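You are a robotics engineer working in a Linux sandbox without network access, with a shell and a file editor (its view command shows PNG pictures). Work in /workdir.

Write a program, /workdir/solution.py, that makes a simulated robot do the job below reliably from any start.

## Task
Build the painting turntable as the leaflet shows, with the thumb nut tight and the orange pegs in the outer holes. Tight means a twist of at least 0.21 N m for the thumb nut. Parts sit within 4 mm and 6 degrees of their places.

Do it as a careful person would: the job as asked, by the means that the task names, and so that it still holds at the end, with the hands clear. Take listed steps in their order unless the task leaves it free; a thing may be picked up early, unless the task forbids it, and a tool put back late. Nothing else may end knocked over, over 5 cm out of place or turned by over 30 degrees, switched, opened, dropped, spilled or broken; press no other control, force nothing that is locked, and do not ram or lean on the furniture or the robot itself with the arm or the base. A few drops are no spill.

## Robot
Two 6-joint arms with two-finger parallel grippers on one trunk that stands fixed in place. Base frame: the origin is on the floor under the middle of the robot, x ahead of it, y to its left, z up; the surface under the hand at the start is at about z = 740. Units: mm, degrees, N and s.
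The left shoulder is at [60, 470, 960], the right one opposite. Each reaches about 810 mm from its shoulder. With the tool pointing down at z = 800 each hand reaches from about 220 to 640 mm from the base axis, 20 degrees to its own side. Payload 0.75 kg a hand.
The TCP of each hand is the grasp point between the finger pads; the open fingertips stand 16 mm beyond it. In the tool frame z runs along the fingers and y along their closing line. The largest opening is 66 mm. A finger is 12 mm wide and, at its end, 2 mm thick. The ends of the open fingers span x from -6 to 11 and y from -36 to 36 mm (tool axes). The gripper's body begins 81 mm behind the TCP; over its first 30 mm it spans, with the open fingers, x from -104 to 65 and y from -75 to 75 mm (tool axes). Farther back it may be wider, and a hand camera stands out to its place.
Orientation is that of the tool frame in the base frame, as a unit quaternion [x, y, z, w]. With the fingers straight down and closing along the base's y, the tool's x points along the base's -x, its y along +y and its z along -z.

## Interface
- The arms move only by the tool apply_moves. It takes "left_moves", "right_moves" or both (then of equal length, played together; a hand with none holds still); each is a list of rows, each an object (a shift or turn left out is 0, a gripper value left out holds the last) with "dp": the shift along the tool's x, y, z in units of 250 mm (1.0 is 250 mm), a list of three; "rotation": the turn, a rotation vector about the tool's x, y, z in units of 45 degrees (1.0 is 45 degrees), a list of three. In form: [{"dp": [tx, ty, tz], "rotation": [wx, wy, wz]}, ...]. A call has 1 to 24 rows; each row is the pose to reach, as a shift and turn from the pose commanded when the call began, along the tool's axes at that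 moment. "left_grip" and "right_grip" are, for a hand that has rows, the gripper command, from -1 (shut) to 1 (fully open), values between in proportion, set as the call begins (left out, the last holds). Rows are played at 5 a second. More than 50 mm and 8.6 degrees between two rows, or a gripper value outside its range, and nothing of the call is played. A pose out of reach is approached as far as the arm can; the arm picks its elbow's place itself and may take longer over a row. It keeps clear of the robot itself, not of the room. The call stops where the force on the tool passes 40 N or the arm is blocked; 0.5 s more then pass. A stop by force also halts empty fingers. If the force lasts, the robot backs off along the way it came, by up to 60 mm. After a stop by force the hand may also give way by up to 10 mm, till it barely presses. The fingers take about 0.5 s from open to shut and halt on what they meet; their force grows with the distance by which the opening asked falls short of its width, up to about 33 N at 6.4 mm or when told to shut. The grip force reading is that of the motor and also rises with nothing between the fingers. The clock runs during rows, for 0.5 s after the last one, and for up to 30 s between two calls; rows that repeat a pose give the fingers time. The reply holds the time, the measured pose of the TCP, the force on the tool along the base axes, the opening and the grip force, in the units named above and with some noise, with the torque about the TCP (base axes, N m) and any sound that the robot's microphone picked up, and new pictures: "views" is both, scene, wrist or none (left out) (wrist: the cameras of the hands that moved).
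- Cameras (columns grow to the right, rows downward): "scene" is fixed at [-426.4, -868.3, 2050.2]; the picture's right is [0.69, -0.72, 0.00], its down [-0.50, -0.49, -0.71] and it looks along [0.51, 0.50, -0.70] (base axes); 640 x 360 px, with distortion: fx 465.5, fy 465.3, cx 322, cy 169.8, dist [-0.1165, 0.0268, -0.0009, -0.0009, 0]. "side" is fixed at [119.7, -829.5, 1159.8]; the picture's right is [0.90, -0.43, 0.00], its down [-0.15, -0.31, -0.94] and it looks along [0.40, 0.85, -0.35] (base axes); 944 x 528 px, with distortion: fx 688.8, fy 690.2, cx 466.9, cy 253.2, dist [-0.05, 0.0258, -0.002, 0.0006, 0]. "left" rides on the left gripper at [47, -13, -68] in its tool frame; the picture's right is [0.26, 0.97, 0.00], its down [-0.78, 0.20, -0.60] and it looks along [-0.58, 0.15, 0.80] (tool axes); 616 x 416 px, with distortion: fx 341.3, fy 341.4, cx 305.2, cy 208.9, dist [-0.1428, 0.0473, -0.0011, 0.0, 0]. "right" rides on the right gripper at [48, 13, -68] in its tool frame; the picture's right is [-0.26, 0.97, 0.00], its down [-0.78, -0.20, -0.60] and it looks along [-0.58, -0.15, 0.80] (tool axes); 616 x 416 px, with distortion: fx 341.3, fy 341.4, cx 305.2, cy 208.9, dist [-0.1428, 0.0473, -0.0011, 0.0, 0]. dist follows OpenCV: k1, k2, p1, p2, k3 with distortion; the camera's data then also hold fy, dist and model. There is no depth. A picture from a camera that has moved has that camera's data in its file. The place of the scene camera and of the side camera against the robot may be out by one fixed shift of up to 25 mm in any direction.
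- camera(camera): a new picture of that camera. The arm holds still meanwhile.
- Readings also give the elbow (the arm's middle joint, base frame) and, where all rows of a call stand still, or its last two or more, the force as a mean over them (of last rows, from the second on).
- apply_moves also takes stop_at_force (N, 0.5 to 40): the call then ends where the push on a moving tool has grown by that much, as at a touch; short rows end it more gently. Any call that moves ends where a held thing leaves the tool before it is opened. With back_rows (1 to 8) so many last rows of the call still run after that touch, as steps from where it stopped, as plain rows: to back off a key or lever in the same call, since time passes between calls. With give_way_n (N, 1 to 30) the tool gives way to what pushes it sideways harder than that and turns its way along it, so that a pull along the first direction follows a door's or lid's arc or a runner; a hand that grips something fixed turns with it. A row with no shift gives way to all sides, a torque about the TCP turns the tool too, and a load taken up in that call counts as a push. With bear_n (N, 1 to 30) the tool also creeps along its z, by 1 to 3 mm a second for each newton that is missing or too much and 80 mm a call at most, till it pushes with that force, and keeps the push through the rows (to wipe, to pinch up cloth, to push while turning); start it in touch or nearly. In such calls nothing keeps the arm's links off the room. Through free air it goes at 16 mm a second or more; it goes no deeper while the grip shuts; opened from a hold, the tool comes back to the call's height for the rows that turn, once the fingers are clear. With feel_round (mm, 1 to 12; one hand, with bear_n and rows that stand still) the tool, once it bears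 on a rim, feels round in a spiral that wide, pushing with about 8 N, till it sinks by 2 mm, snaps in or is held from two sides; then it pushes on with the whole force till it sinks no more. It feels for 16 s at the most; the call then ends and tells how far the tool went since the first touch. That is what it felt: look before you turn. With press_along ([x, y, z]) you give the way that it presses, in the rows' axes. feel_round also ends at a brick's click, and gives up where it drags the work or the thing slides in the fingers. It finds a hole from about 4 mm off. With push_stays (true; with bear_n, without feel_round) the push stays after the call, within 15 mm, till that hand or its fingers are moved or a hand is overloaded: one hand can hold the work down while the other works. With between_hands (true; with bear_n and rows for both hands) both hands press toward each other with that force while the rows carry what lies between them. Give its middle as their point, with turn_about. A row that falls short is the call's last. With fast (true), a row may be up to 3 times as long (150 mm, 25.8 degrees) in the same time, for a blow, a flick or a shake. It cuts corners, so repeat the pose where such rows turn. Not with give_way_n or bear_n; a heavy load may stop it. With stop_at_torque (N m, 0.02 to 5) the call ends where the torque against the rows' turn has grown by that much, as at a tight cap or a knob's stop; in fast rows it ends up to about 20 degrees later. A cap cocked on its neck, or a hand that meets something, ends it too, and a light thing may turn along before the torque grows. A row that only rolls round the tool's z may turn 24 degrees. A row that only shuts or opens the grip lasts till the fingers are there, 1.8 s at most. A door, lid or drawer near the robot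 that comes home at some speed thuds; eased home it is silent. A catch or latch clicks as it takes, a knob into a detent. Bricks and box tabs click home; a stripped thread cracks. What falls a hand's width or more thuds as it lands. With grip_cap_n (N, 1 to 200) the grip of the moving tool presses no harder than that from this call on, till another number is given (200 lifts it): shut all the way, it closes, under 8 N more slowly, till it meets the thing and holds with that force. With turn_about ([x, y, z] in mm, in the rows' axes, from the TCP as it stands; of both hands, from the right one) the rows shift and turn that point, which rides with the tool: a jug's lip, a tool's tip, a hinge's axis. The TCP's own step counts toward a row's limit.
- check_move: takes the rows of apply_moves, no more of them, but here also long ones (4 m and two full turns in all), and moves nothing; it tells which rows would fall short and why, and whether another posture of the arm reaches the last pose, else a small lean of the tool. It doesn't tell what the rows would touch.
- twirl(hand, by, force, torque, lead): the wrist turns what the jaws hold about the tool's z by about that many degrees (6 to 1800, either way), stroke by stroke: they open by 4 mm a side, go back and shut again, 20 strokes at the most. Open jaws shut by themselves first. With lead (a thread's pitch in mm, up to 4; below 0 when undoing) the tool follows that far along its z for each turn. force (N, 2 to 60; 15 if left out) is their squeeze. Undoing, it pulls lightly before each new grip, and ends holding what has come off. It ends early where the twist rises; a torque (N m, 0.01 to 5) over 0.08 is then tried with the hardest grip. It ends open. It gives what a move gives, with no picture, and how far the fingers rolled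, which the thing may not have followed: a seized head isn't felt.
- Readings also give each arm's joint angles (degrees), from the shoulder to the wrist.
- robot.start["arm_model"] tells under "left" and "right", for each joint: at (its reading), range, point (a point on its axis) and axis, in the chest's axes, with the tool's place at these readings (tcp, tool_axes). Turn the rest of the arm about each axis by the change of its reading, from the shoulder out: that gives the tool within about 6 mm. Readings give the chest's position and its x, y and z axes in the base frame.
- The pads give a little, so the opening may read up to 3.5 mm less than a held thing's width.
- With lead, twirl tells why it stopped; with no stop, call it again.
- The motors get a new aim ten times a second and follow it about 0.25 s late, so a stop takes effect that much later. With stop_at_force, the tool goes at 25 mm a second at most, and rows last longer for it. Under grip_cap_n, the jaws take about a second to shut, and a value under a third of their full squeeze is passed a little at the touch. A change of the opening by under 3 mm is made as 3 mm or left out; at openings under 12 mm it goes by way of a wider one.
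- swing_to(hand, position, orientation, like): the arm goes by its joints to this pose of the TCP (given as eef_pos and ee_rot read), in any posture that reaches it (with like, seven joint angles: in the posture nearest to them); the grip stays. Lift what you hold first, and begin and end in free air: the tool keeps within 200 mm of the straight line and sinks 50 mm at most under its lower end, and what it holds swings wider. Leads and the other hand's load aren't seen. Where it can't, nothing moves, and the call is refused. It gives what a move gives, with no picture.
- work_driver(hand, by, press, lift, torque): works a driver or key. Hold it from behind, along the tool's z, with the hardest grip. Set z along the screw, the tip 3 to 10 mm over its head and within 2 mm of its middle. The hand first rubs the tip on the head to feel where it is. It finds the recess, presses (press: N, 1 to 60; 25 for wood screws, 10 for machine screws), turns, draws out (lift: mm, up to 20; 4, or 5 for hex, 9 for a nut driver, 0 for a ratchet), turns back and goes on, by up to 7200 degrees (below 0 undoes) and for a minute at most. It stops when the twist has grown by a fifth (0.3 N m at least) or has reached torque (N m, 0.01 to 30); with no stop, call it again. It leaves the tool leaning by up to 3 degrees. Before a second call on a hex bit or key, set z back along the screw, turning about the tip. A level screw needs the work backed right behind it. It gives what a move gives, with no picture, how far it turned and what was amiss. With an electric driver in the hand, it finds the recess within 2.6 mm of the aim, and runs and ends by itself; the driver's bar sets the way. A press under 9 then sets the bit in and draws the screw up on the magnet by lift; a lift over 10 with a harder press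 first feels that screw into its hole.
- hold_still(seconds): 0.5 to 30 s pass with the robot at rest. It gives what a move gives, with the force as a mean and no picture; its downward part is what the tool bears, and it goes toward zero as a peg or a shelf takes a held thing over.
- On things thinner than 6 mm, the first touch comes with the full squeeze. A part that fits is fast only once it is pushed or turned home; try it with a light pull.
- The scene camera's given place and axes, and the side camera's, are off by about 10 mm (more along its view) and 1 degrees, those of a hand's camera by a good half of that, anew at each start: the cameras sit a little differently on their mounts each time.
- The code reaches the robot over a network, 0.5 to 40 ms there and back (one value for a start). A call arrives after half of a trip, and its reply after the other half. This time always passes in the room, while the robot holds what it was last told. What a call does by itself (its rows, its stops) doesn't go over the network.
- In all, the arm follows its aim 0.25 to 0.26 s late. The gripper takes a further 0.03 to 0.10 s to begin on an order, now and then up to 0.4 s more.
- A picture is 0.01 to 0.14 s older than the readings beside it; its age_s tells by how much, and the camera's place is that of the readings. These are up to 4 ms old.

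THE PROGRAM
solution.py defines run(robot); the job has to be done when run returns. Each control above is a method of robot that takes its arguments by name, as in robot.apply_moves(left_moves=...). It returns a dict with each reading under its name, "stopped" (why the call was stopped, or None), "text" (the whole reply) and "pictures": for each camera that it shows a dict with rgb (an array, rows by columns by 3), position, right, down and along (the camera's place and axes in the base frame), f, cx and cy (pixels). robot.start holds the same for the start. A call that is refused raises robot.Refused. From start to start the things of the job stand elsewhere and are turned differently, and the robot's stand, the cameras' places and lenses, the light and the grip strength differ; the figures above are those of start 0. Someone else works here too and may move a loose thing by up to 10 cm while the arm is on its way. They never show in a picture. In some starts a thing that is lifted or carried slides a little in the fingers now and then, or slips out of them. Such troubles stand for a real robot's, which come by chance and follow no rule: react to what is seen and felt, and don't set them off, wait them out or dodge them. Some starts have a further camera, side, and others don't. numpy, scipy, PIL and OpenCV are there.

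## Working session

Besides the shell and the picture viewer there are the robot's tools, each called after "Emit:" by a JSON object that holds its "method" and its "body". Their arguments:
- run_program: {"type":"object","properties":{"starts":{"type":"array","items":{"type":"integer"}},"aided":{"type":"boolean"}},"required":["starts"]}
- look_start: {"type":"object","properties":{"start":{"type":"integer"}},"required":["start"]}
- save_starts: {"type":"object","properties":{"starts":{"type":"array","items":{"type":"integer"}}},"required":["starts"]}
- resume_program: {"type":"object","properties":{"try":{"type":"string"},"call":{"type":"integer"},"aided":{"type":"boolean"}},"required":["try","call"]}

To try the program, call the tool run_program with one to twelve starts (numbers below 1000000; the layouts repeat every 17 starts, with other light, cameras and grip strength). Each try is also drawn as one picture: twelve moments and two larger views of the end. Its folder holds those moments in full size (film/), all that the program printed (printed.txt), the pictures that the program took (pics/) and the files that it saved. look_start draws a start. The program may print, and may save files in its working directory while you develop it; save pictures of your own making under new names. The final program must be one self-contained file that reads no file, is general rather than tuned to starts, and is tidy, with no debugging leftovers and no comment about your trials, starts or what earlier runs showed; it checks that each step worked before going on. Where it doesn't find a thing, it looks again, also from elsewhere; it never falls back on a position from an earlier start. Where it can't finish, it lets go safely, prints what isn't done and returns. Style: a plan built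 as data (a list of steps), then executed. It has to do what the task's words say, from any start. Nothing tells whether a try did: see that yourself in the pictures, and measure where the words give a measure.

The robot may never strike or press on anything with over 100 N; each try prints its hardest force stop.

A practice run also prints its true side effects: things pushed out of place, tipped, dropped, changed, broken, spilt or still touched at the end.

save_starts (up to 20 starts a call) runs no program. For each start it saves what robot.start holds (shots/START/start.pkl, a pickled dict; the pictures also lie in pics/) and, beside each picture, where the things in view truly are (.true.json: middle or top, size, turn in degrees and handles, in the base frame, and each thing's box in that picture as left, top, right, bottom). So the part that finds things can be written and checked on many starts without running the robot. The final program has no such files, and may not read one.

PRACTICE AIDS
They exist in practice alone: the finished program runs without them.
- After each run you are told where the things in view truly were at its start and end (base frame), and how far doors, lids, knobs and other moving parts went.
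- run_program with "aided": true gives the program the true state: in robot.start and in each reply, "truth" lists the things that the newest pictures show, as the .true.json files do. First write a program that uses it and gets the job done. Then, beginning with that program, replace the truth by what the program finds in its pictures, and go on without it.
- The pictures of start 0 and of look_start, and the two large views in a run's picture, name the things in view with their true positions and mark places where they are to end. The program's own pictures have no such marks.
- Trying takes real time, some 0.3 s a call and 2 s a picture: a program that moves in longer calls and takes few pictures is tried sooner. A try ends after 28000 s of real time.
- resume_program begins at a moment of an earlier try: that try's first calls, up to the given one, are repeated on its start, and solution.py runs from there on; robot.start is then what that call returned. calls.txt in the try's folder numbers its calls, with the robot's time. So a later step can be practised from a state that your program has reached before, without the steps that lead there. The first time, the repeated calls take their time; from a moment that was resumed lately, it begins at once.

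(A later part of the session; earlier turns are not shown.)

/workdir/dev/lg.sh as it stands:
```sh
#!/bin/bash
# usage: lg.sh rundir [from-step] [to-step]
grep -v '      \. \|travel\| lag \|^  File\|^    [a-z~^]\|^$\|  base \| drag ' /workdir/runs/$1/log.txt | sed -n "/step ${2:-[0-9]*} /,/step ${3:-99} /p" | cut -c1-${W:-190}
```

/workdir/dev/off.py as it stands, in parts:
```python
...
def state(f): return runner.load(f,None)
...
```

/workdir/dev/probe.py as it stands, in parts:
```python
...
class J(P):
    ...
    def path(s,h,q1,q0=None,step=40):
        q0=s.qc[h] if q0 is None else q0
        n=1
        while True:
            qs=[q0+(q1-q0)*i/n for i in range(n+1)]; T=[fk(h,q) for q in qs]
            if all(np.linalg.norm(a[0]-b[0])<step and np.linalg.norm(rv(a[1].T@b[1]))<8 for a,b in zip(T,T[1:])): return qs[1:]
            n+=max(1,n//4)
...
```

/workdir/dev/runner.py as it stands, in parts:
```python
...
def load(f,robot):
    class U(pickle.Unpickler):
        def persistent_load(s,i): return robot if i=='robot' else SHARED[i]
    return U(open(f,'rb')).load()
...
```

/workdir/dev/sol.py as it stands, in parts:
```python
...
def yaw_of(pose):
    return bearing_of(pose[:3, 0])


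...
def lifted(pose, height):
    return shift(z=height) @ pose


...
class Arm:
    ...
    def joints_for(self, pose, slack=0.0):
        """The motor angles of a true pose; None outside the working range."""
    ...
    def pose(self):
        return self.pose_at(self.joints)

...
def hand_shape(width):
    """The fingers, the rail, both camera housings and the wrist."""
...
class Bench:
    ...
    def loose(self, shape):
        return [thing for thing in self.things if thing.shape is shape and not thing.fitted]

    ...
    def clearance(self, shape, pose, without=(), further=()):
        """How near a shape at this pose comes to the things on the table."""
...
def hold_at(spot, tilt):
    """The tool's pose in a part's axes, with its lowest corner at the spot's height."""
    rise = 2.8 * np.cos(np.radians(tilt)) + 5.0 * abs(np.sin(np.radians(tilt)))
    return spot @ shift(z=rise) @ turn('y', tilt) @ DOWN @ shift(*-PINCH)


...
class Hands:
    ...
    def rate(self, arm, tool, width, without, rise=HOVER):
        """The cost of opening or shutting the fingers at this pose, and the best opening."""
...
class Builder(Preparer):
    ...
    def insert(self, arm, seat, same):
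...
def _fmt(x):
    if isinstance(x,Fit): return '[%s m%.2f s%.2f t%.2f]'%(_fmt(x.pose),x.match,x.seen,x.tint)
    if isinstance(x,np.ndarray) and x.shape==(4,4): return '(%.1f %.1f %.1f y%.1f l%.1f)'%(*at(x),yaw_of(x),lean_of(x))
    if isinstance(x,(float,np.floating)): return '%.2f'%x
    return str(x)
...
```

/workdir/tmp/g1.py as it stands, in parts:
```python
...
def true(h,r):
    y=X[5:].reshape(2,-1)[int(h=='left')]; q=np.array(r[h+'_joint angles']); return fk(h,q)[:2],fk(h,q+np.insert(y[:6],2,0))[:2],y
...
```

Emit:
{"method": "resume_program", "body": {"try": "048_start5", "call": 718}}

```text
start 5: the program crashed; ended at 1333 s after 0 calls; force stops 0; side effects: none; picture: runs/049_start5/film.png
truly, at the start (base frame, mm): ball bearing middle [398.0, 79.0, 744.0], turned 139.0 degrees; turntable hub middle [290.0, -99.0, 764.0], turned -37.0 degrees; cross arm middle [452.0, -211.0, 746.0], turned -19.0 degrees; cross arm middle [682.0, -297.0, 746.0], turned -15.0 degrees; canvas peg middle [411.0, -319.0, 756.0], turned 104.0 degrees; grooved post middle [458.0, 407.0, 788.0], turned -81.0 degrees; splash panel middle [471.0, 308.0, 788.0], turned 11.0 degrees; canvas peg middle [418.0, -372.0, 756.0], turned -11.0 degrees; grooved post middle [624.0, 318.0, 788.0], turned -72.0 degrees; splash panel middle [478.0, 273.0, 788.0], turned 11.0 degrees; canvas peg middle [549.0, -140.0, 756.0], turned -7.0 degrees; grooved post middle [659.0, 256.0, 788.0], turned -86.0 degrees; splash panel middle [485.0, 237.0, 788.0], turned 11.0 degrees; canvas peg middle [637.0, -160.0, 756.0], turned -155.0 degrees; grooved post middle [654.0, 420.0, 788.0], turned -106.0 degrees; splash panel middle [491.0, 202.0, 788.0], turned 11.0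 degrees
truly, at the end (base frame, mm): ball bearing middle [337.0, 47.0, 772.0], turned -13.0 degrees; turntable hub middle [338.0, 46.0, 801.0], turned 105.0 degrees; cross arm middle [338.0, 45.0, 809.0], turned 106.0 degrees; cross arm middle [338.0, 46.0, 809.0], turned 15.0 degrees; canvas peg middle [358.0, -24.0, 820.0], turned 137.0 degrees; grooved post middle [458.0, 407.0, 788.0], turned -81.0 degrees; splash panel middle [471.0, 308.0, 788.0], turned 11.0 degrees; canvas peg middle [318.0, 114.0, 820.0], turned -39.0 degrees; grooved post middle [624.0, 318.0, 788.0], turned -72.0 degrees; splash panel middle [478.0, 273.0, 788.0], turned 11.0 degrees; canvas peg middle [549.0, -140.0, 756.0], turned -7.0 degrees; grooved post middle [659.0, 256.0, 788.0], turned -86.0 degrees; splash panel middle [485.0, 237.0, 788.0], turned 11.0 degrees; canvas peg middle [637.0, -160.0, 756.0], turned -155.0 degrees; grooved post middle [654.0, 420.0, 788.0], turned -106.0 degrees; splash panel middle [491.0, 202.0, 788.0], turned 11.0 degrees
Traceback (most recent call last):
  File "/workdir/dev/runner.py", line 38, in run
    else: b=Builder(robot)
            ~~~~~~~^^^^^^^
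  File "/workdir/dev/sol.py", line 1560, in __init__
    super().__init__(robot)
    ~~~~~~~~~~~~~~~~^^^^^^^
  File "/workdir/dev/sol.py", line 1266, in __init__
    self.arms = {side: Arm(robot, side) for side in ('right', 'left')}
                       ~~~^^^^^^^^^^^^^
  File "/workdir/dev/sol.py", line 141, in __init__
    self.mount = inv(self.chain(self.joints)[-1]) @ camera_pose(start['pictures'][side])
                                                                ~~~~~~~~~~~~~~~~~^^^^^^
KeyError: 'left'
```

```bash
cd /workdir && echo '{"tries":3,"state":"/workdir/runs/048_start5/state_16_718.pkl"}' > dev/cfg.json; W=175 dev/lg.sh 048_start7 6 7 | grep -v "grasp\|  see \|shut"; W=175 dev/lg.sh 048_start5 3 4;  grep " drag " runs/048_start5/log.txt | cut -c1-110 | awk 'NR%3==0'
```

```text
 206 === step 6 fit the hub wall 339 cpu 88
 210   work [(327.5 26.8 768.2 y-1.9 l0.0) m0.82 s0.74 t1.00] was (327.5 27.0 768.3 y-1.8 l0.0)
 222 !! stopped in row 3 (right hand): the held thing left the tool; the commanded pose is now the measured one
 222 TROUBLE fit the hub the right arm was stopped Traceback (most recent call last):
sol.Trouble: the right arm was stopped
 243   find hub [(391.2 -229.2 740.0 y69.5 l0.0) m0.84 s1.00 t1.00]
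 246   work [(327.4 27.0 768.1 y-1.9 l0.0) m0.84 s0.73 t1.00] was (327.5 26.8 768.3 y-1.9 l0.0)
 259   load hub [(389.7 -229.7 776.3 y70.4 l0.4) m0.67 s0.82 t0.65] change [-0.06 -0.2  -0.88  0.2  -0.19 -0.17] or 0.67 [-0.  -0.2 -0.9  0.2 -0.1 -0.2] width 57.10
 261   host right base [(327.4 27.0 768.0 y-1.8 l0.1) m0.89 s0.33 t1.00] change [ 0.08 -0.06 -0.28  0.01 -0.06  0.08]
 261   load hub [(325.1 26.0 813.0 y14.7 l0.4) m0.62 s0.82 t0.42] change [-0.23  0.1   0.29 -0.19  0.1  -0.04] or 0.62 [-0.2  0.1  0.2 -0.2  0.2 -0. ] width 57.10
 264   above [[0.2, 0.3, 27.0]]
 266   load hub [(328.0 26.7 787.5 y14.1 l0.5) m0.62 s0.82 t0.42] change [-0.2  -0.05  0.22 -0.13 -0.37  0.06] or 0.60 [-0.2 -0.   0.2 -0.1 -0.3  0.1] width 57.10
 266   entered to 10.52 of 20.00 (0.5 -0.4 10.5 y-0.0 l0.5) [-0.72 -0.99  0.15]
 272   load hub [(328.6 27.4 775.4 y14.2 l0.3) m0.61 s0.82 t0.44] change [ 0.05 -0.07 -0.08 -0.12 -0.27 -0.02] or 0.62 [ 0.1 -0.  -0.2 -0.1 -0.1 -0. ] width 57.10
 272   lowered to -1.59 aim -8.48 (1.3 0.1 -1.6 y0.1 l0.2) [-3.59 -6.61 10.54]
 278   cross [(328.3 27.1 775.4 y104.0 l0.1) m0.71 s1.00 t1.00] spin 0.04
 278 fitted hub [(328.4 27.0 775.2 y104.0 l0.1) m0.70 s1.00 t0.66] off [-0.3 -1.  -2.1 -0.1  0.  -0. ]
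 278 === step 7 fit the lower cross arm wall 415 cpu 98
 116 === step 3 draw the base nearer wall 242 cpu 68
 119   work [(558.9 19.7 767.9 y-0.1 l0.0) m0.82 s0.82 t1.00] was (558.8 19.3 768.1 y-0.1 l0.0)
 119 hold (552.5 17.8 790.2 y-163.1 l136.0)
 126   shut 9.40
 167 dragged (323.3 36.7 768.1 y-0.2 l0.0)
 174   work [(325.9 37.1 767.8 y-10.7 l0.0) m0.90 s0.65 t1.00] was (323.3 36.7 768.1 y-0.2 l0.0)
 174 hold (326.1 37.4 790.3 y-117.7 l168.0)
 180   shut 9.70
 189 dragged (336.4 45.5 768.1 y-10.7 l0.0)
 196   work [(336.4 45.5 767.5 y-13.2 l0.0) m0.87 s0.64 t1.00] was (336.4 45.5 768.1 y-10.7 l0.0)
 196 === step 4 measure the base wall 304 cpu 74
 131     drag (549.2 17.3 768.1 y-0.5 l0.0) [-10.83   2.46   0.  ] [-3.12  0.19  0.  ] [ 2.4 -3.2  0.4 -0.2 -0
 134     drag (525.0 18.7 768.1 y-0.2 l0.0) [-7.17  1.02  0.  ] [-4.76  0.62  0.  ] [ 3.6 -3.   0.4 -0.4 -0.8 
 137     drag (497.0 25.6 768.1 y0.8 l0.0) [ 0.22 -5.83  0.  ] [-5.06 -0.07  0.  ] [ 3.1 -2.8  0.1  0.1 -0.5 -
 140     drag (476.5 25.3 768.1 y1.3 l0.0) [ 0.2  -5.57  0.  ] [-4.95 -1.1   0.  ] [ 2.6 -2.5 -0.  -0.5  0.1  
 143     drag (456.9 23.3 768.1 y1.0 l0.0) [-0.78 -3.53  0.  ] [-5.03 -1.84  0.  ] [ 2.3 -2.4  0.  -0.7  0.1  
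 146     drag (438.1 22.2 768.1 y0.6 l0.0) [-2.5  -2.45  0.  ] [-5.44 -2.37  0.  ] [ 2.4 -2.4  0.3 -0.4 -0.1  
 149     drag (417.6 21.2 768.1 y0.4 l0.0) [-2.63 -1.44  0.  ] [-5.87 -2.68  0.  ] [ 2.6 -2.2  0.2 -0.4 -0.2  
 152     drag (397.5 24.2 768.1 y0.2 l0.0) [-1.77 -1.16  0.  ] [-6.24 -2.97  0.  ] [ 2.7 -2.2  0.2 -0.2 -0.6 -
 155     drag (378.2 28.2 768.1 y0.3 l0.0) [-1.75 -1.94  0.  ] [-6.56 -3.24  0.  ] [ 2.8 -2.2  0.2  0.3 -0.4 -
 158     drag (357.3 31.9 768.1 y0.6 l0.0) [-0.1  -2.37  0.  ] [-6.67 -3.69  0.  ] [ 2.8 -2.   0.1  0.3 -0.3 -
 161     drag (339.3 34.2 768.1 y0.2 l0.0) [-1.39 -1.4   0.  ] [-6.88 -4.04  0.  ] [ 3.  -1.9 -0.   0.6 -0.2 -
 164     drag (324.0 36.7 768.1 y-0.2 l0.0) [ 1.11 -1.66  0.  ] [-6.81 -4.31  0.  ] [ 2.9 -1.9  0.1  0.1 -0.5 
 183     drag (326.1 36.9 768.1 y-10.3 l0.0) [-0.19  0.15  0.  ] [1.15 0.96 0.  ] [-0.7 -0.8 -0.9  0.1 -0.7  0
 186     drag (336.4 45.5 768.1 y-10.7 l0.0) [-0.72 -0.45  0.  ] [1.06 0.91 0.  ] [-0.5 -0.8 -1.  -0.1 -0.3 -0
```

Emit:
{"method": "resume_program", "body": {"try": "048_start5", "call": 718}}

```text
start 5: the program ran to its end; ended at 1967 s after 323 calls; force stops 0; side effects: none; picture: runs/050_start5/film.png
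truly, at the start (base frame, mm): ball bearing middle [398.0, 79.0, 744.0], turned 139.0 degrees; turntable hub middle [290.0, -99.0, 764.0], turned -37.0 degrees; cross arm middle [452.0, -211.0, 746.0], turned -19.0 degrees; cross arm middle [682.0, -297.0, 746.0], turned -15.0 degrees; canvas peg middle [411.0, -319.0, 756.0], turned 104.0 degrees; grooved post middle [458.0, 407.0, 788.0], turned -81.0 degrees; splash panel middle [471.0, 308.0, 788.0], turned 11.0 degrees; canvas peg middle [418.0, -372.0, 756.0], turned -11.0 degrees; grooved post middle [624.0, 318.0, 788.0], turned -72.0 degrees; splash panel middle [478.0, 273.0, 788.0], turned 11.0 degrees; canvas peg middle [549.0, -140.0, 756.0], turned -7.0 degrees; grooved post middle [659.0, 256.0, 788.0], turned -86.0 degrees; splash panel middle [485.0, 237.0, 788.0], turned 11.0 degrees; canvas peg middle [637.0, -160.0, 756.0], turned -155.0 degrees; grooved post middle [654.0, 420.0, 788.0], turned -106.0 degrees; splash panel middle [491.0, 202.0, 788.0], turned 11.0 degrees
truly, at the end (base frame, mm): turntable hub middle [337.0, 46.0, 801.0], turned 76.0 degrees; cross arm middle [337.0, 45.0, 809.0], turned 78.0 degrees; cross arm middle [337.0, 46.0, 809.0], turned -14.0 degrees; canvas peg middle [322.0, -25.0, 820.0], turned 106.0 degrees; grooved post middle [412.0, -74.0, 800.0], turned -13.0 degrees; splash panel middle [471.0, 308.0, 788.0], turned 11.0 degrees; canvas peg middle [352.0, 116.0, 820.0], turned -67.0 degrees; grooved post middle [217.0, -28.0, 800.0], turned 167.0 degrees; splash panel middle [478.0, 273.0, 788.0], turned 11.0 degrees; canvas peg middle [267.0, 63.0, 820.0], turned -6.0 degrees; grooved post middle [263.0, 166.0, 800.0], turned -13.0 degrees; splash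 panel middle [485.0, 237.0, 788.0], turned 11.0 degrees; canvas peg middle [407.0, 29.0, 820.0], turned -163.0 degrees; grooved post middle [457.0, 121.0, 800.0], turned -103.0 degrees; splash panel middle [491.0, 202.0, 788.0], turned 11.0 degrees; thumb nut middle [337.0, 46.0, 823.0], turned -136.0 degrees
Trouble in the step "fit post 4": there is no free way for the right hand
Trouble in the step "fit panel 1": there is no free way for the right hand
Trouble in the step "fit panel 1": there is no free way for the right hand
Trouble in the step "fit panel 1": there is no free way for the right hand
failed in step 23
The right hand is not clear: there is no free way for the right hand
```

```bash
cd /workdir && W=185 dev/lg.sh 050_start5 | grep -v "grasp\|  see \|shut"; ls runs/050_start5
```

```text
 718 === step 16 fit peg 3 wall 0 cpu 1
 722   work [(335.9 46.1 767.6 y-13.3 l0.0) m0.88 s0.64 t1.00] was (335.9 46.0 768.0 y-13.2 l0.0)
 722   cross [(336.3 45.3 775.6 y106.1 l0.2) m0.80 s0.95 t1.00] spin 0.08
 735   load peg [(548.4 -138.6 774.3 y0.2 l1.8) m0.81 s0.46 t0.99] change [-0.68 -0.24  0.76  0.14 -2.06 -0.  ] or 0.58 [-1.4 -0.2  0.7  0.1  2.1 -0. ] width 11.50
 739   watch (146.8 65.5 891.6 y142.2 l131.9) 46.13 24
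 741   cross [(337.2 45.3 776.4 y106.2 l0.1) m0.78 s0.99 t1.00] spin 0.09
 741   host left cross arm [(336.9 45.4 814.5 y-165.5 l179.9) m0.83 s0.70 t1.00] change [ 1.01 -0.72 -0.44 -0.04  0.04  0.07]
 741   host right cross arm [(336.8 45.6 814.7 y-165.5 l179.9) m0.89 s0.49 t1.00] change [ 0.92 -0.49 -0.32  0.08  0.02  0.08]
 741   load peg [(266.2 28.8 836.8 y29.8 l0.9) m0.36 s0.73 t0.68] change [-0.37 -0.08  0.69  0.06  0.44 -0.  ] or 0.65 [ 0.8  0.2 -3.6 -0.   1.1 -0. ] width 11.50
 746   above [[-0.1, -0.1, 16.5]]
 749   load peg [(266.6 26.9 806.0 y29.8 l1.6) m0.68 s0.53 t0.86] change [-0.05  0.13 -0.48  0.02  1.36 -0.  ] or 0.66 [ 0.4  0.  -0.3 -0.  -3.   0. ] width 11.50
 749   entered to 1.30 of 10.00 (-0.7 -0.3 1.3 y0.2 l1.6) [-0.16  0.22  1.47]
 753   load peg [(264.8 30.3 802.9 y29.8 l1.3) m0.64 s0.36 t0.79] change [-0.07  0.02 -0.35 -0.03 -0.61  0.01] or 0.61 [-0.  -0.  -0.1 -0.1 -2.9  0. ] width 11.50
 753   lowered to -1.75 aim -5.70 (-0.7 3.5 -1.8 y0.2 l1.2) [1.03 5.24 1.48]
 755   peg in? [(337.6 43.9 814.6 y-167.8 l177.3) m0.88 s0.62 t1.00] peg [-1.22 -0.77  0.69] 0.67
 760   cross [(336.8 45.6 776.7 y103.8 l0.1) m0.75 s0.73 t1.00] spin -2.38
 760 fitted peg [(266.2 30.4 804.9 y-167.9 l0.1) m0.72 s1.00 t0.96] off [-0.6  0.7 -0.1 -0.1  0.   0. ]
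 760 === step 17 fit peg 4 wall 73 cpu 20
 764   work [(336.7 45.8 767.9 y-13.3 l0.0) m0.90 s0.64 t1.00] was (335.9 46.1 768.0 y-13.3 l0.0)
 764   cross [(337.0 45.2 776.2 y103.8 l0.2) m0.81 s0.86 t1.00] spin 0.03
 778   load peg [(636.9 -158.3 778.8 y-0.2 l0.2) m0.30 s0.49 t0.56] change [-0.49  0.03  0.23 -0.05  0.01  0.02] or 0.76 [-0.8 -0.3  7.   0.2 -3.6  0. ] width 11.70
 782   watch (252.9 155.7 914.6 y127.4 l132.4) 43.93 27
 784   cross [(337.4 44.7 776.9 y103.9 l0.0) m0.77 s0.80 t1.00] spin 0.10
 784   host left cross arm [(337.6 44.2 814.5 y-167.7 l179.9) m0.90 s0.69 t1.00] change [ 0.82 -1.56 -0.44 -0.01 -0.06  0.09]
 784   host right cross arm [(336.6 45.6 814.7 y-167.8 l180.0) m0.91 s0.22 t1.00] change [-0.09 -0.2  -0.28  0.03  0.01 -0.  ]
 784   load peg [(407.7 60.7 837.6 y27.2 l0.8) m0.39 s0.83 t0.58] change [-0.13 -0.17  0.44  0.09 -0.25  0.02] or 0.81 [ 3.2  0.3 -6.8 -0.2 -5.   0.1] width 11.50
 790   above [[0.4, -0.3, 16.8]]
 793   load peg [(407.2 60.2 804.5 y27.0 l0.9) m0.72 s0.42 t0.78] change [-0.12 -0.03  0.46  0.05  0.7  -0.01] or 0.66 [ 0.2  0.   0.7 -0.1  2.5  0. ] width 11.50
 793   entered to -0.20 of 10.00 (-0.2 -0.7 -0.2 y-0.2 l0.9) [-2.76 -4.85  1.54]
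 796   load peg [(408.8 61.0 801.6 y27.1 l0.5) m0.65 s0.39 t0.66] change [-0.36 -0.01  0.32  0.02 -0.5  -0.  ] or 0.26 [-2.  -0.   5.9  0.  14.9 -0. ] width 11.50
 796   lowered to -3.09 aim -3.20 (1.7 -0.7 -3.1 y-0.1 l0.5) [6.42 9.53 1.26]
 798   peg in? [(338.5 45.0 814.5 y-167.5 l177.0) m0.89 s0.70 t1.00] peg [-1.81  1.41 -1.41] 0.52
 803   cross [(336.7 45.6 776.4 y103.8 l0.0) m0.73 s0.21 t1.00] spin -0.09
 803 fitted peg [(407.3 60.9 804.5 y-167.9 l1.7) m0.75 s0.86 t0.93] off [-0.2  0.1 -0.5 -0.9  1.4  0. ]
 803 === step 18 square the cross with the base wall 151 cpu 37
 807   work [(336.3 45.9 767.7 y-13.3 l0.0) m0.87 s0.64 t1.00] was (336.7 45.8 768.0 y-13.3 l0.0)
 807   cross [(336.2 45.1 776.0 y103.7 l0.3) m0.81 s0.88 t1.00] spin -0.20
 824   work [(336.1 45.8 768.0 y-13.3 l0.0) m0.89 s0.64 t1.00] was (336.3 45.9 768.0 y-13.3 l0.0)
 824   cross [(335.4 45.3 776.2 y77.8 l0.3) m0.81 s0.87 t1.00] spin -0.60
 824 === step 19 fit post 1 wall 190 cpu 44
 828   work [(336.2 46.5 768.2 y-13.3 l0.0) m0.82 s0.82 t1.00] was (336.1 45.8 768.0 y-13.3 l0.0)
 828   cross [(335.6 45.5 776.9 y77.9 l0.3) m0.78 s0.94 t1.00] spin 0.06
 841   load post [(456.9 404.5 779.8 y8.0 l0.5) m0.87 s0.66 t1.00] change [-0.3   0.09 -0.32 -0.02 -0.05  0.33] or 0.88 [-0.1  0.  -0.6 -0.1 -0.   0.3] width 19.30
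 846   watch (410.2 -190.8 846.7 y-68.3 l131.9) 58.37 17
 848   host right base [(336.3 46.7 768.0 y-13.4 l0.1) m0.91 s0.51 t1.00] change [-0.13  0.04 -0.12  0.09 -0.09 -0.11]
 848   host left base [(336.7 45.5 768.0 y-13.2 l0.0) m1.00 s0.08 t1.00] change [ 0.62 -0.91 -0.04 -0.01  0.    0.08]
 848   load post [(413.2 -72.9 784.2 y77.1 l0.8) m0.84 s0.87 t0.88] change [ 0.16  0.01  0.05  0.01  1.13 -0.16] or 0.87 [ 0.5 -0.1 -0.5  0.   0.5 -0. ] width 19.30
 851   above [[-0.1, -0.5, 22.4]]
 854   load post [(411.9 -74.9 760.1 y76.6 l0.7) m0.88 s0.68 t0.84] change [ 0.17 -0.04 -0.31  0.07 -0.85  0.14] or 0.89 [ 0.2 -0.  -0.3  0.1 -0.9  0.1] width 19.30
 854   entered to 8.08 of 16.00 (-0.1 -0.7 8.1 y-0.3 l0.7) [-0.19 -0.78  1.32]
 860   load post [(411.8 -75.0 751.9 y76.4 l0.4) m0.77 s0.66 t0.83] change [ 0.05  0.05  0.04 -0.15  0.76  0.09] or 0.78 [ 0.   0.   0.  -0.2  0.8  0.1] width 19.30
 860   lowered to -0.07 aim -6.92 (-0.2 -0.6 -0.1 y-0.5 l0.4) [-2.55  2.77  6.08]
 866 fitted post [(412.2 -75.1 751.5 y-13.6 l0.6) m0.86 s0.54 t0.81] off [ 1.8 -1.  -0.5 -0.3 -0.5 -0.3]
 866 === step 20 fit post 2 wall 258 cpu 59
 870   work [(336.2 46.3 768.2 y-13.2 l0.0) m0.88 s0.74 t1.00] was (336.2 46.5 768.0 y-13.3 l0.0)
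 870   cross [(335.5 45.3 776.8 y77.9 l0.3) m0.74 s0.97 t1.00] spin -0.02
 883   load post [(620.1 317.0 774.0 y17.7 l0.0) m0.72 s0.71 t0.86] change [ 0.21  0.46 -2.06  0.91 -0.15  0.02] or 0.73 [ 0.5  0.4 -2.8  0.8 -0.4  0.1] width 19.60
 888   watch (106.4 -133.1 905.7 y-117.0 l144.0) 37.16 10
 890   host right base [(335.4 46.1 768.3 y-13.2 l0.1) m0.49 s0.52 t1.00] change [-0.86 -0.11  0.08  0.08 -0.05 -0.  ]
 890   host left base [(336.0 46.0 768.0 y-13.1 l0.0) m0.90 s0.43 t1.00] change [-0.2  -0.41  0.08  0.02  0.05  0.06]
 890   load post [(219.4 -29.6 787.6 y-103.6 l0.9) m0.76 s0.79 t0.98] change [ 0.21 -0.19 -0.43  0.12 -0.15  0.07] or 0.75 [ 0.2 -0.2 -0.4  0.1 -0.1  0.1] width 19.60
 894   above [[0.1, -0.4, 22.6]]
 897   load post [(216.3 -28.1 760.6 y-103.5 l0.1) m0.73 s0.70 t0.98] change [-0.03  0.01  0.07 -0.11  0.06  0.1 ] or 0.73 [-0.   0.   0.1 -0.1  0.1  0.1] width 19.60
 897   entered to 8.47 of 16.00 (-0.6 0.3 8.5 y-0.4 l0.0) [ 0.26 -0.85  0.94]
 904   load post [(216.5 -28.5 751.3 y-102.9 l0.7) m0.67 s0.63 t0.93] change [ 0.14 -0.05 -0.41 -1.    0.41 -0.17] or 0.68 [ 0.1 -0.1 -0.3 -1.   0.5 -0.2] width 19.60
 904   lowered to -0.76 aim -10.53 (-0.3 0.6 -0.8 y0.2 l0.6) [ 0.33 -0.61 15.36]
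 910 fitted post [(215.7 -28.4 749.5 y-13.3 l0.4) m0.90 s0.83 t1.00] off [-0.3 -0.2 -2.5 -0.2  0.3 -0.1]
 910 === step 21 fit post 3 wall 316 cpu 72
 914   work [(336.0 46.0 767.8 y-13.2 l0.0) m0.92 s0.78 t1.00] was (336.2 46.3 768.0 y-13.2 l0.0)
 914   cross [(335.4 44.9 776.6 y78.0 l0.4) m0.78 s0.97 t1.00] spin 0.08
 927   load post [(652.0 419.5 771.9 y73.0 l1.2) m0.53 s0.83 t0.19] change [-0.5   0.1   0.41 -0.41  0.43  0.06] or 0.77 [-1.4  0.2 -2.  -0.4  0.6  0. ] width 19.60
 931   watch (498.3 -46.1 866.9 y-53.7 l132.3) 28.01 6
 933   host right base [(336.3 47.0 768.1 y-13.3 l0.0) m0.87 s0.17 t1.00] change [ 0.31  0.89  0.13  0.01 -0.01 -0.06]
 933   host left base [(336.8 46.0 768.0 y-13.2 l0.0) m0.94 s0.06 t1.00] change [ 0.75  0.09 -0.02  0.   -0.    0.03]
 933   load post [(457.6 119.0 791.8 y76.4 l1.3) m0.83 s0.83 t0.04] change [ 0.62 -0.23 -0.76 -0.24 -0.78 -0.13] or 0.58 [ 2.4 -0.1  8.  -0.3 -0.8 -0.1] width 19.60
 937   above [[0.2, 0.4, 21.7]]
 940   load post [(456.8 120.2 760.8 y76.9 l0.3) m0.79 s0.73 t0.15] change [ 0.17 -0.07 -0.15  0.14  0.06  0.05] or 0.79 [ 0.2 -0.1 -0.2  0.1  0.1  0. ] width 19.60
 940   entered to 8.80 of 16.00 (-0.3 0.2 8.8 y0.1 l0.3) [ 0.41 -0.71  1.4 ]
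 947   load post [(457.3 120.2 751.7 y76.4 l2.1) m0.82 s0.70 t0.09] change [-0.03  0.07 -0.13 -0.3   2.93  0.31] or 0.82 [-0.   0.1 -0.1 -0.3  3.   0.3] width 19.60
 947   lowered to -0.29 aim -10.20 (-0.3 -0.3 -0.3 y-0.4 l2.1) [-2.5   1.68 14.94]
 953 fitted post [(456.3 119.8 751.2 y-13.4 l0.6) m0.83 s0.77 t0.73] off [ 0.2 -0.6 -0.8 -0.4  0.4 -0.2]
 953 === step 22 fit post 4 wall 374 cpu 83
 957   work [(336.2 46.1 767.7 y-13.2 l0.0) m0.94 s0.81 t1.00] was (336.0 46.0 768.0 y-13.2 l0.0)
 957   cross [(335.6 45.1 776.7 y78.0 l0.4) m0.75 s0.95 t1.00] spin 0.01
 970   load post [(657.1 257.4 772.9 y3.7 l1.4) m0.78 s0.76 t0.00] change [-1.36  0.14  0.42 -0.04  0.96  0.22] or 0.52 [ 0.2  0.1  1.9 -0.1 -0.2  0.2] width 19.60
 974 TROUBLE fit post 4 there is no free way for the right hand Traceback (most recent call last):
sol.Trouble: there is no free way for the right hand
 979   load post [(266.2 156.6 805.6 y75.7 l1.5) m0.83 s0.77 t0.56] change [-0.06  0.1   0.16  0.14 -0.84  0.35] or 0.83 [-0.1  0.1  0.2  0.1 -0.9  0.4] width 19.60
 991   work [(336.1 46.4 767.8 y-13.3 l0.0) m0.94 s0.74 t1.00] was (336.2 46.1 768.0 y-13.2 l0.0)
 991   cross [(335.4 45.4 776.7 y77.9 l0.3) m0.74 s0.94 t1.00] spin -0.00
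1004   load post [(294.6 274.5 778.2 y30.7 l0.4) m0.66 s0.77 t0.58] change [-1.04  0.18 -0.29  0.54  0.17  0.17] or 0.83 [-0.9  0.1 -1.1  0.4 -0.3  0.2] width 19.60
1009   watch (110.8 128.5 899.7 y-146.8 l144.1) 26.41 7
1011   host right base [(337.2 45.6 767.5 y-13.2 l0.2) m0.60 s0.59 t1.00] change [ 0.84 -0.93 -0.27 -0.01  0.18  0.11]
1011   host left base [(336.2 45.9 767.4 y-13.3 l0.1) m0.94 s0.26 t1.00] change [ 0.1  -0.47 -0.33  0.09  0.04  0.01]
1011   load post [(262.3 167.2 786.7 y76.4 l0.4) m0.85 s0.87 t0.18] change [0.19 0.03 0.13 0.25 0.32 0.28] or 0.85 [0.2 0.  0.1 0.2 0.3 0.3] width 19.60
1013   above [[-0.5, 0.1, 22.3]]
1016   load post [(261.5 166.3 759.9 y76.7 l0.1) m0.78 s0.76 t0.27] change [ 0.35 -0.08 -0.53 -0.01 -0.    0.04] or 0.78 [ 0.4 -0.1 -0.5 -0.   0.   0. ] width 19.60
1016   entered to 8.25 of 16.00 (-0.1 0.4 8.3 y-0.0 l0.0) [-0.02 -0.48  0.88]
1022   load post [(262.3 165.5 751.3 y76.7 l1.1) m0.68 s0.73 t0.10] change [-0.04  0.01 -0.01 -0.79  1.37  0.04] or 0.66 [-0.2  0.   0.6 -0.5  2.9 -0.2] width 19.60
1022   lowered to -0.40 aim -6.75 (-0.7 -0.6 -0.4 y-0.0 l1.1) [-2.72  3.59 21.23]
1028 fitted post [(262.4 165.7 750.9 y-13.3 l0.1) m0.83 s0.86 t0.56] off [ 0.9 -0.8 -1.1 -0.1 -0.  -0. ]
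1028 === step 23 fit panel 1 wall 469 cpu 107
1028 TROUBLE fit panel 1 there is no free way for the right hand Traceback (most recent call last):
sol.Trouble: there is no free way for the right hand
1032 TROUBLE fit panel 1 there is no free way for the right hand Traceback (most recent call last):
sol.Trouble: there is no free way for the right hand
1036 TROUBLE fit panel 1 there is no free way for the right hand Traceback (most recent call last):
sol.Trouble: there is no free way for the right hand
calls.txt
film
film.png
log.txt
pics
printed.txt
snaps
solution.py
state_17_760.pkl
state_18_803.pkl
state_19_824.pkl
state_20_866.pkl
state_21_910.pkl
state_22_953.pkl
state_23_1028.pkl
```

View /workdir/runs/050_start5/film.png

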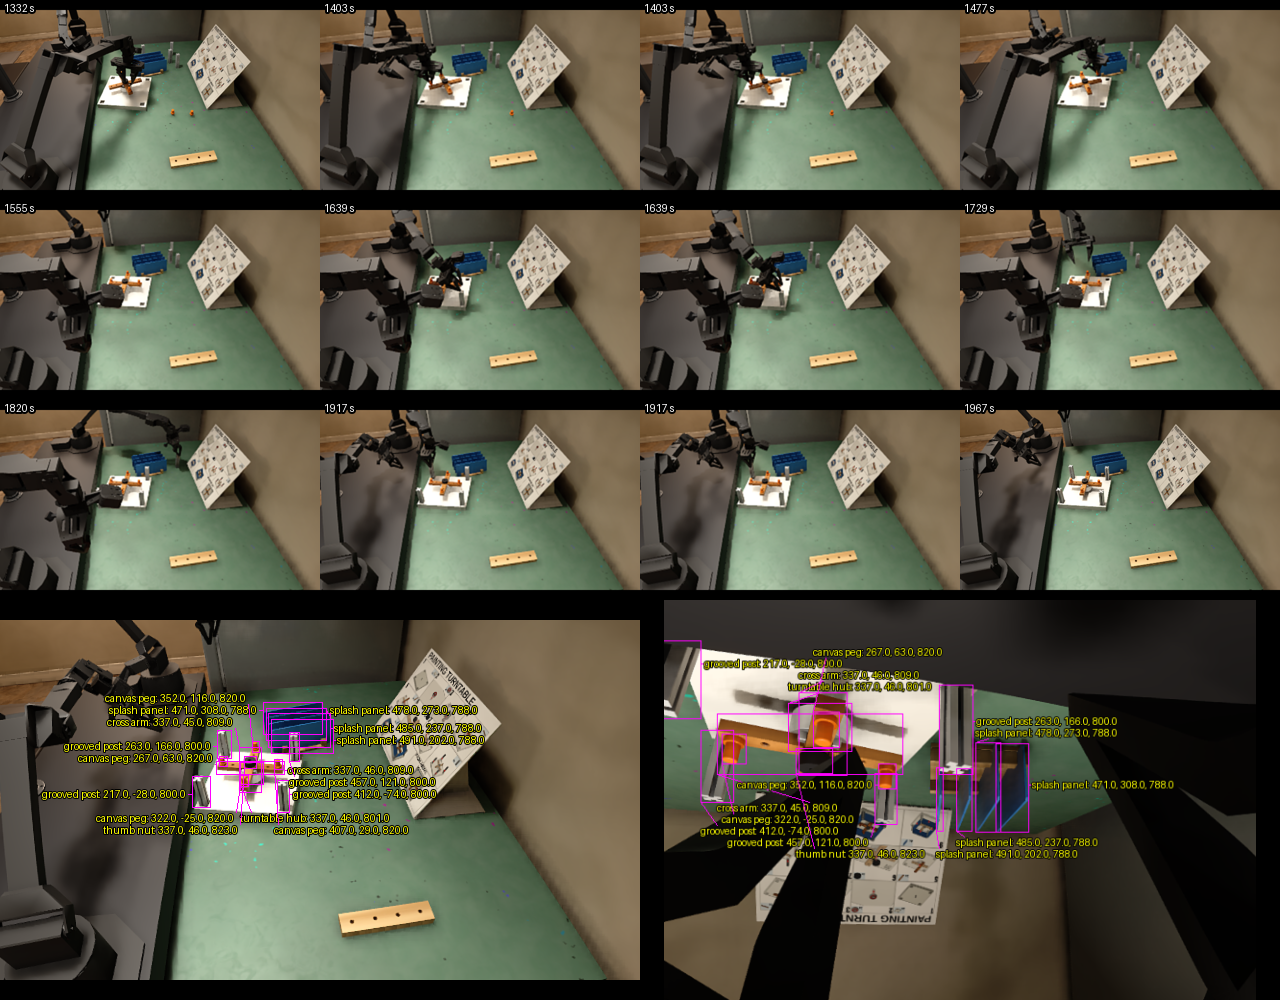

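```bash
cd /workdir && cat dev/off.py; ls shots | head -40; ls tmp | head -80; for s in $(seq 0 16); do ls -d runs/*_start$s runs/*_start$((s+17)) 2>/dev/null | tr '\n' ' '; echo; done
```

```text
import os
os.environ.setdefault('OMP_NUM_THREADS','1'); os.environ.setdefault('OPENBLAS_NUM_THREADS','1')
import sys; sys.path.insert(0,'/workdir/dev')
from dbg import *
import runner,sol
sol.LOG[0]=None
def state(f): return runner.load(f,None)
def snapload(f):
    p,items,others=pickle.load(open(f,'rb')); return p,[(SHAPES[n],po) for n,po in items],others
def rect(p,pose,half=(20,20),s=15,grid=5,g=.5):
    xs=(np.arange(2*half[0]*s)+.5)/s-half[0]; ys=half[1]-(np.arange(2*half[1]*s)+.5)/s
    pts=np.dstack(np.meshgrid(xs,ys,[0.])); u=p.project(put(pose,pts)).astype('f4')
    im=cv2.remap(bgr(p,g),u[...,0],u[...,1],cv2.INTER_CUBIC)
    for x in np.arange(-200,200,grid):
        for y in np.arange(-200,200,grid):
            c=(int((x+half[0])*s),int((half[1]-y)*s))
            cv2.circle(im,c,2 if (x or y) else 4,(0,255,255) if (x%10 or y%10) else (255,0,255),-1)
    return im
0
1
10
11
12
13
14
15
16
2
3
4
5
6
7
8
9
a.png
b.png
b1.png
bench_17.pkl
bench_18.pkl
bench_19.pkl
bench_20.pkl
bench_21.pkl
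bench_22.pkl
bench_23.pkl
bench_24.pkl
bench_25.pkl
bench_26.pkl
bench_27.pkl
bench_28.pkl
bench_29.pkl
bench_30.pkl
bench_31.pkl
bench_32.pkl
bench_33.pkl
bench_34.pkl
bench_35.pkl
bench_36.pkl
bench_40.pkl
bench_41.pkl
c.png
c1.py
c2.py
c3.py
c4.py
c5.py
c6.py
cal3.pkl
cal_17.pkl
cal_18.pkl
cal_19.pkl
cal_20.pkl
cal_21.pkl
cal_22.pkl
cal_23.pkl
cal_24.pkl
cal_25.pkl
cal_26.pkl
cal_27.pkl
cal_28.pkl
cal_29.pkl
cal_30.pkl
cal_31.pkl
cal_32.pkl
cal_33.pkl
cal_34.pkl
cal_35.pkl
cal_36.pkl
cal_40.pkl
cal_41.pkl
col.pkl
d1.py
d2.py
e1.py
e2.py
e3.py
e4.py
e5.py
ed.py
f1.py
f2.py
fit0.pkl
fit1.pkl
g1.py
grav.py
grav2.py
grav3.py
grav4.py
m.jpg
m.png
o1.txt
o2.txt
p1.py
p2.py
p3.py
runs/001_start0 runs/010_start17 runs/014_start0 runs/015_start0 runs/016_start0 runs/017_start0 runs/018_start0 runs/019_start0 runs/020_start0 runs/021_start0 runs/023_start0 runs/043_start0 
runs/010_start18 runs/014_start1 runs/015_start1 runs/016_start1 runs/017_start1 runs/018_start1 runs/019_start1 runs/020_start1 runs/021_start1 runs/024_start1 runs/045_start18 
runs/011_start19 runs/014_start2 runs/016_start2 runs/019_start2 runs/021_start2 runs/024_start2 runs/045_start19 
runs/003_start3 runs/004_start3 runs/005_start3 runs/006_start3 runs/009_start3 runs/011_start20 runs/013_start3 runs/022_start3 runs/043_start20 runs/046_start3 
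runs/007_start4 runs/008_start4 runs/011_start21 runs/046_start4 
runs/011_start22 runs/013_start5 runs/024_start5 runs/025_start5 runs/026_start5 runs/027_start5 runs/028_start5 runs/029_start5 runs/030_start5 runs/031_start5 runs/032_start5 runs/033_start5 runs/034_start5 runs/035_start5 runs/036_start5 runs/037_start5 runs/038_start5 runs/039_start5 runs/040_start5 runs/041_start5 runs/042_start5 runs/043_start5 runs/044_start5 runs/048_start5 runs/049_start5 runs/050_start5 
runs/011_start23 runs/014_start6 
runs/011_start24 runs/045_start7 runs/046_start7 runs/048_start7 
runs/011_start25 runs/045_start8 runs/046_start8 runs/048_start8 
runs/011_start26 runs/045_start9 
runs/012_start27 runs/045_start10 runs/048_start10 
runs/012_start28 runs/045_start11 
runs/012_start29 runs/045_start12 
runs/012_start30 runs/045_start13 
runs/012_start31 runs/045_start14 runs/046_start14 
runs/012_start32 runs/045_start15 runs/046_start15 runs/047_start15 
runs/012_start33 runs/045_start16 
```

```bash
cd /workdir && ls tmp | tail -50 | tr '\n' ' '; ls -la tmp/*.py | tail -12; cat > tmp/h1.py <<'E'
import sys; sys.path.insert(0,'/workdir/dev')
from off import *
b=state('/workdir/runs/048_start10/state_6_184.pkl')
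arm=b.arms['right']; hub=b.bench.loose(HUB)[0]
print(arm.offsets, sol._fmt(hub.pose))
for tilt in (36,46,56,62,68):
  for sg in (1,-1):
    res=[]
    for spot in HUBS.spots:
      for same in HUBS.alike:
        tool=hub.pose@same@hold_at(spot,sg*tilt)
        j=[arm.joints_for(lifted(tool,h),slack=-2) for h in (0,HOVER)]
        jj=[arm.joints_for(lifted(tool,h),slack=100) for h in (0,HOVER)]
        if jj[0] is not None:
            g=b.rate(arm,tool,58,(hub,))
            hand=hand_shape(66)
            res.append((round(yaw_of(tool)),jj[0].round(),None if jj[1] is None else jj[1].round(), g and round(g.cost,1), round(min(b.bench.clearance(hand, lifted(tool, height), (hub,)) for height in (4, 20, 50)),1), round(put(tool, hand.skin[hand.skin[:, 2] < -10])[:, 2].min() - TABLE + 1,1)))
    print(sg*tilt)
    for r in res: print('   ',r)
E
python3 tmp/h1.py
```

```text
f2.py fit0.pkl fit1.pkl g1.py grav.py grav2.py grav3.py grav4.py m.jpg m.png o1.txt o2.txt p1.py p2.py p3.py pan.py pegtest.py s1.py s2.py s3.py src_v1 src_v2 src_v3 src_v4 t.py t1.py t10.py t11.py t2.py t3.py t4.py t5.py t6.py t7.py t8.py t9.py v.jpg v1.py w1.py w2.py w3.py x1.py x2.py x3.py x4.py x5.py x6.py x7.py z1.py z2.py -rw-r--r-- 1 agent agent  1556 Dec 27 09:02 tmp/w1.py
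-rw-r--r-- 1 agent agent   357 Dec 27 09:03 tmp/w2.py
-rw-r--r-- 1 agent agent  1361 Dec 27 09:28 tmp/w3.py
-rw-r--r-- 1 agent agent   802 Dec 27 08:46 tmp/x1.py
-rw-r--r-- 1 agent agent   912 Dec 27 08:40 tmp/x2.py
-rw-r--r-- 1 agent agent  1063 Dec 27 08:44 tmp/x3.py
-rw-r--r-- 1 agent agent  1823 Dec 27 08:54 tmp/x4.py
-rw-r--r-- 1 agent agent   884 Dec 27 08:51 tmp/x5.py
-rw-r--r-- 1 agent agent  1282 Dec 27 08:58 tmp/x6.py
-rw-r--r-- 1 agent agent  1124 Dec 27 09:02 tmp/x7.py
-rw-r--r-- 1 agent agent   372 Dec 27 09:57 tmp/z1.py
-rw-r--r-- 1 agent agent   863 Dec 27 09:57 tmp/z2.py
[ 0.08 -0.18  0.17  0.59 -0.87 -0.66] (779.2 -294.3 740.0 y47.6 l0.0)
36
-36
46
    (3, array([  16.,   72.,   36.,  -22.,   29., -150.]), array([  16.,   66.,   38.,  -20.,   33., -153.]), None, np.float64(-1.2), np.float64(5.8))
    (18, array([ 13.,  71.,  39.,   8.,  26., 170.]), array([ 13.,  65.,  41.,   7.,  29., 171.]), None, np.float64(-3.2), np.float64(5.8))
    (33, array([  9.,  76.,  29.,  29.,  36., 139.]), array([  9.,  69.,  32.,  27.,  39., 141.]), None, np.float64(-8.2), np.float64(5.8))
-46
    (-177, array([ 16.,  74.,  32., -21.,  31.,  28.]), array([ 16.,  68.,  35., -19.,  35.,  26.]), None, np.float64(15.0), np.float64(31.1))
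    (-162, array([ 13.,  72.,  35.,   7.,  28., -10.]), array([13., 66., 37.,  6., 31., -9.]), None, np.float64(14.8), np.float64(31.1))
    (-147, array([  9.,  78.,  24.,  27.,  39., -39.]), array([  9.,  71.,  28.,  25.,  42., -37.]), None, np.float64(19.9), np.float64(31.1))
56
    (-12, array([  21.,   75.,   36.,  -60.,   33., -104.]), array([  21.,   68.,   40.,  -56.,   35., -108.]), None, np.float64(5.5), np.float64(-22.3))
    (3, array([  17.,   69.,   49.,  -61.,   15., -111.]), array([  17.,   62.,   52.,  -51.,   17., -122.]), None, np.float64(-5.6), np.float64(-22.3))
    (18, array([ 12.,  68.,  51.,  39.,   7., 138.]), array([ 12.,  62.,  54.,  26.,  10., 152.]), None, np.float64(-19.6), np.float64(-22.3))
    (33, array([  8.,  71.,  44.,  61.,  24., 106.]), array([  8.,  65.,  47.,  55.,  26., 113.]), None, np.float64(-20.7), np.float64(-22.3))
-56
    (168, array([ 21.,  76.,  34., -58.,  34.,  73.]), array([ 21.,  69.,  38., -54.,  36.,  69.]), None, np.float64(-10.1), np.float64(13.0))
    (-177, array([ 17.,  69.,  47., -56.,  15.,  64.]), array([ 17.,  63.,  50., -47.,  18.,  54.]), None, np.float64(13.2), np.float64(13.0))
    (-162, array([ 12.,  68.,  49.,  33.,   9., -35.]), array([ 12.,  62.,  52.,  22.,  12., -25.]), None, np.float64(8.3), np.float64(13.0))
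    (-147, array([  8.,  72.,  42.,  58.,  25., -70.]), array([  8.,  65.,  45.,  52.,  26., -64.]), None, np.float64(14.2), np.float64(13.0))
62
    (48, array([ 3., 83., 24., 66., 43., 97.]), array([ 3., 74., 32., 65., 43., 97.]), None, np.float64(-20.5), np.float64(-38.6))
    (-12, array([ 22.,  75.,  40., -78.,  32., -86.]), array([ 22.,  68.,  45., -74.,  32., -91.]), None, np.float64(1.4), np.float64(-38.6))
    (3, array([  17.,   69.,   53., -104.,   14.,  -68.]), array([ 17.,  62.,  57., -91.,  14., -82.]), None, np.float64(-5.1), np.float64(-38.6))
    (18, array([ 12.,  68.,  55., 137.,   8.,  40.]), array([ 12.,  61.,  59., 111.,   6.,  66.]), None, np.float64(-21.1), np.float64(-38.6))
    (33, array([ 7., 71., 48., 87., 23., 81.]), array([ 7., 64., 52., 80., 23., 88.]), None, np.float64(-20.8), np.float64(-38.6))
-62
    (-132, array([  4.,  83.,  21.,  64.,  44., -81.]), array([  4.,  74.,  31.,  64.,  44., -81.]), None, np.float64(13.0), np.float64(2.1))
    (168, array([ 22.,  75.,  39., -76.,  32.,  92.]), array([ 22.,  68.,  44., -72.,  32.,  87.]), None, np.float64(-8.6), np.float64(2.1))
    (-177, array([  17.,   69.,   52., -100.,   14.,  107.]), array([ 17.,  62.,  55., -86.,  14.,  93.]), None, np.float64(8.6), np.float64(2.1))
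    (-162, array([  12.,   68.,   54.,  131.,    7., -133.]), array([  12.,   61.,   57.,   98.,    5., -100.]), None, np.float64(4.6), np.float64(2.1))
    (-147, array([  7.,  71.,  47.,  84.,  23., -96.]), array([  7.,  64.,  51.,  77.,  23., -88.]), None, np.float64(7.3), np.float64(2.1))
68
    (48, array([ 3., 83., 27., 79., 42., 84.]), array([ 3., 74., 36., 79., 43., 84.]), None, np.float64(-18.9), np.float64(-54.5))
    (-12, array([ 22.,  76.,  43., -95.,  33., -70.]), array([ 22.,  68.,  48., -91.,  33., -74.]), None, np.float64(-1.0), np.float64(-54.5))
    (3, array([  18.,   70.,   55., -132.,   20.,  -41.]), array([  18.,   63.,   60., -125.,   18.,  -48.]), None, np.float64(-4.6), np.float64(-54.5))
    (18, array([ 12.,  69.,  57., 160.,  16.,  17.]), array([ 12.,  62.,  62., 156.,  13.,  21.]), None, np.float64(-21.5), np.float64(-54.5))
    (33, array([  7.,  72.,  50., 108.,  26.,  60.]), array([  7.,  65.,  55., 103.,  25.,  66.]), None, np.float64(-18.5), np.float64(-54.5))
-68
    (-132, array([  3.,  83.,  27.,  78.,  42., -94.]), array([  3.,  74.,  36.,  78.,  43., -94.]), None, np.float64(14.6), np.float64(-8.8))
    (168, array([ 22.,  75.,  42., -93.,  33., 108.]), array([ 22.,  68.,  48., -90.,  33., 104.]), None, np.float64(-11.4), np.float64(-8.8))
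    (-177, array([  18.,   70.,   55., -130.,   19.,  137.]), array([  18.,   63.,   59., -123.,   17.,  129.]), None, np.float64(2.1), np.float64(-8.8))
    (-162, array([  12.,   69.,   57.,  159.,   15., -162.]), array([  12.,   62.,   61.,  154.,   13., -157.]), None, np.float64(0.7), np.float64(-8.8))
    (-147, array([   7.,   72.,   50.,  107.,   25., -118.]), array([   7.,   65.,   54.,  101.,   25., -112.]), None, np.float64(7.3), np.float64(-8.8))
```

```bash
cd /workdir && ls shots/10 shots/10/pics; python3 - <<'E'
import pickle,json,glob,numpy as np
s=pickle.load(open('shots/10/start.pkl','rb'))
print(json.dumps(s['arm_model']['right'],default=lambda o:np.asarray(o).tolist()))
for k in range(17):
    seen={}
    for f in glob.glob('shots/%d/**/*.true.json'%k,recursive=True):
        t=json.load(open(f))
        for th in (t if isinstance(t,list) else t.get('things',[])):
            p=th.get('middle') or th.get('top')
            seen[(th['name'],tuple(p))]=th
    out=[]
    for (n,p),th in seen.items():
        sh=np.array([60,-470 if not any(w in n for w in('post','panel')) else 470])
        r=np.linalg.norm(np.array(p[:2])-sh)
        if r>640: out.append('%s %s r%.0f'%(n.split()[-1],p[:2],r))
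    print(k,out)
E
grep -rn "66.5" --include=*.py tmp | head -3
```

```text
shots/10:
pics
start.pkl

shots/10/pics:
000_left.json
000_left.png
000_right.json
000_right.png
000_scene.json
000_scene.png
000_side.json
000_side.png
{"at": [60.14, 11.78, 0.0, 72.74, 0.04, 96.44, 59.9], "range": [[-175.0, 175.0], [-104.0, 70.0], [0.0, 0.0], [2.0, 178.0], [-175.0, 175.0], [-105.0, 126.0], [-175.0, 175.0]], "point": [[60.0, -470.0, -48.0], [60.0, -470.0, 0.0], [60.0, -470.0, 0.0], [119.5, -366.3, 281.5], [218.7, -193.7, 300.6], [268.2, -107.3, 310.2], [267.3, -108.8, 205.4]], "axis": [[0.0, 0.0, 1.0], [-0.8672, 0.4979, 0.0], [0.0, 0.0, 0.0], [-0.8672, 0.4979, 0.0], [0.4957, 0.8632, 0.0955], [-0.8672, 0.4979, 0.0006], [-0.0089, -0.0142, -0.9999]], "slides": [false, false, false, false, false, false, false], "tcp": [266.5, -110.2, 110.4], "tool_axes": [[-1.0, -0.0033, 0.0081], [-0.0035, 0.9999, -0.0141], [-0.0081, -0.0142, -0.9999]]}
0 []
1 []
2 []
tmp/src_v4/b_arm.py:8:JOINT_HIGH = np.array([170.0, 66.5, 168.0, 162.0, 120.0, 169.0])
tmp/src_v1/b_arm.py:8:JOINT_HIGH = np.array([170.0, 66.5, 168.0, 150.0, 120.0, 169.0])
tmp/src_v3/b_arm.py:8:JOINT_HIGH = np.array([170.0, 66.5, 168.0, 150.0, 120.0, 169.0])Traceback (most recent call last):
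  File "<stdin>", line 10, in <module>
TypeError: 'NoneType' object is not iterable
```

```bash
cd /workdir && find shots -name "*.true.json" | head -3; ls -R shots/0 shots/3 | head -40; grep -l "start 10" runs/*start10/*.txt; cat runs/048_start10/calls.txt | head -3; ls runs/048_start10 runs/012_start27
```

```text
shots/3/pics/000_side.true.json
shots/3/pics/000_scene.true.json
shots/3/pics/000_right.true.json
shots/0:
pics
start.pkl

shots/0/pics:
000_left.json
000_left.png
000_right.json
000_right.png
000_scene.json
000_scene.png
000_side.json
000_side.png

shots/3:
pics
start.pkl

shots/3/pics:
000_left.json
000_left.png
000_left.true.json
000_right.json
000_right.png
000_right.true.json
000_scene.json
000_scene.png
000_scene.true.json
000_side.json
000_side.png
000_side.true.json
1 2.9 s apply_moves
2 4.9 s apply_moves
3 5.6 s apply_moves
runs/012_start27:
calls.txt
data.pkl
film
film.png
pics
printed.txt
solution.py

runs/048_start10:
calls.txt
film
film.png
log.txt
pics
printed.txt
snaps
solution.py
state_1_41.pkl
state_2_68.pkl
state_3_68.pkl
state_4_125.pkl
state_5_146.pkl
state_6_184.pkl
```

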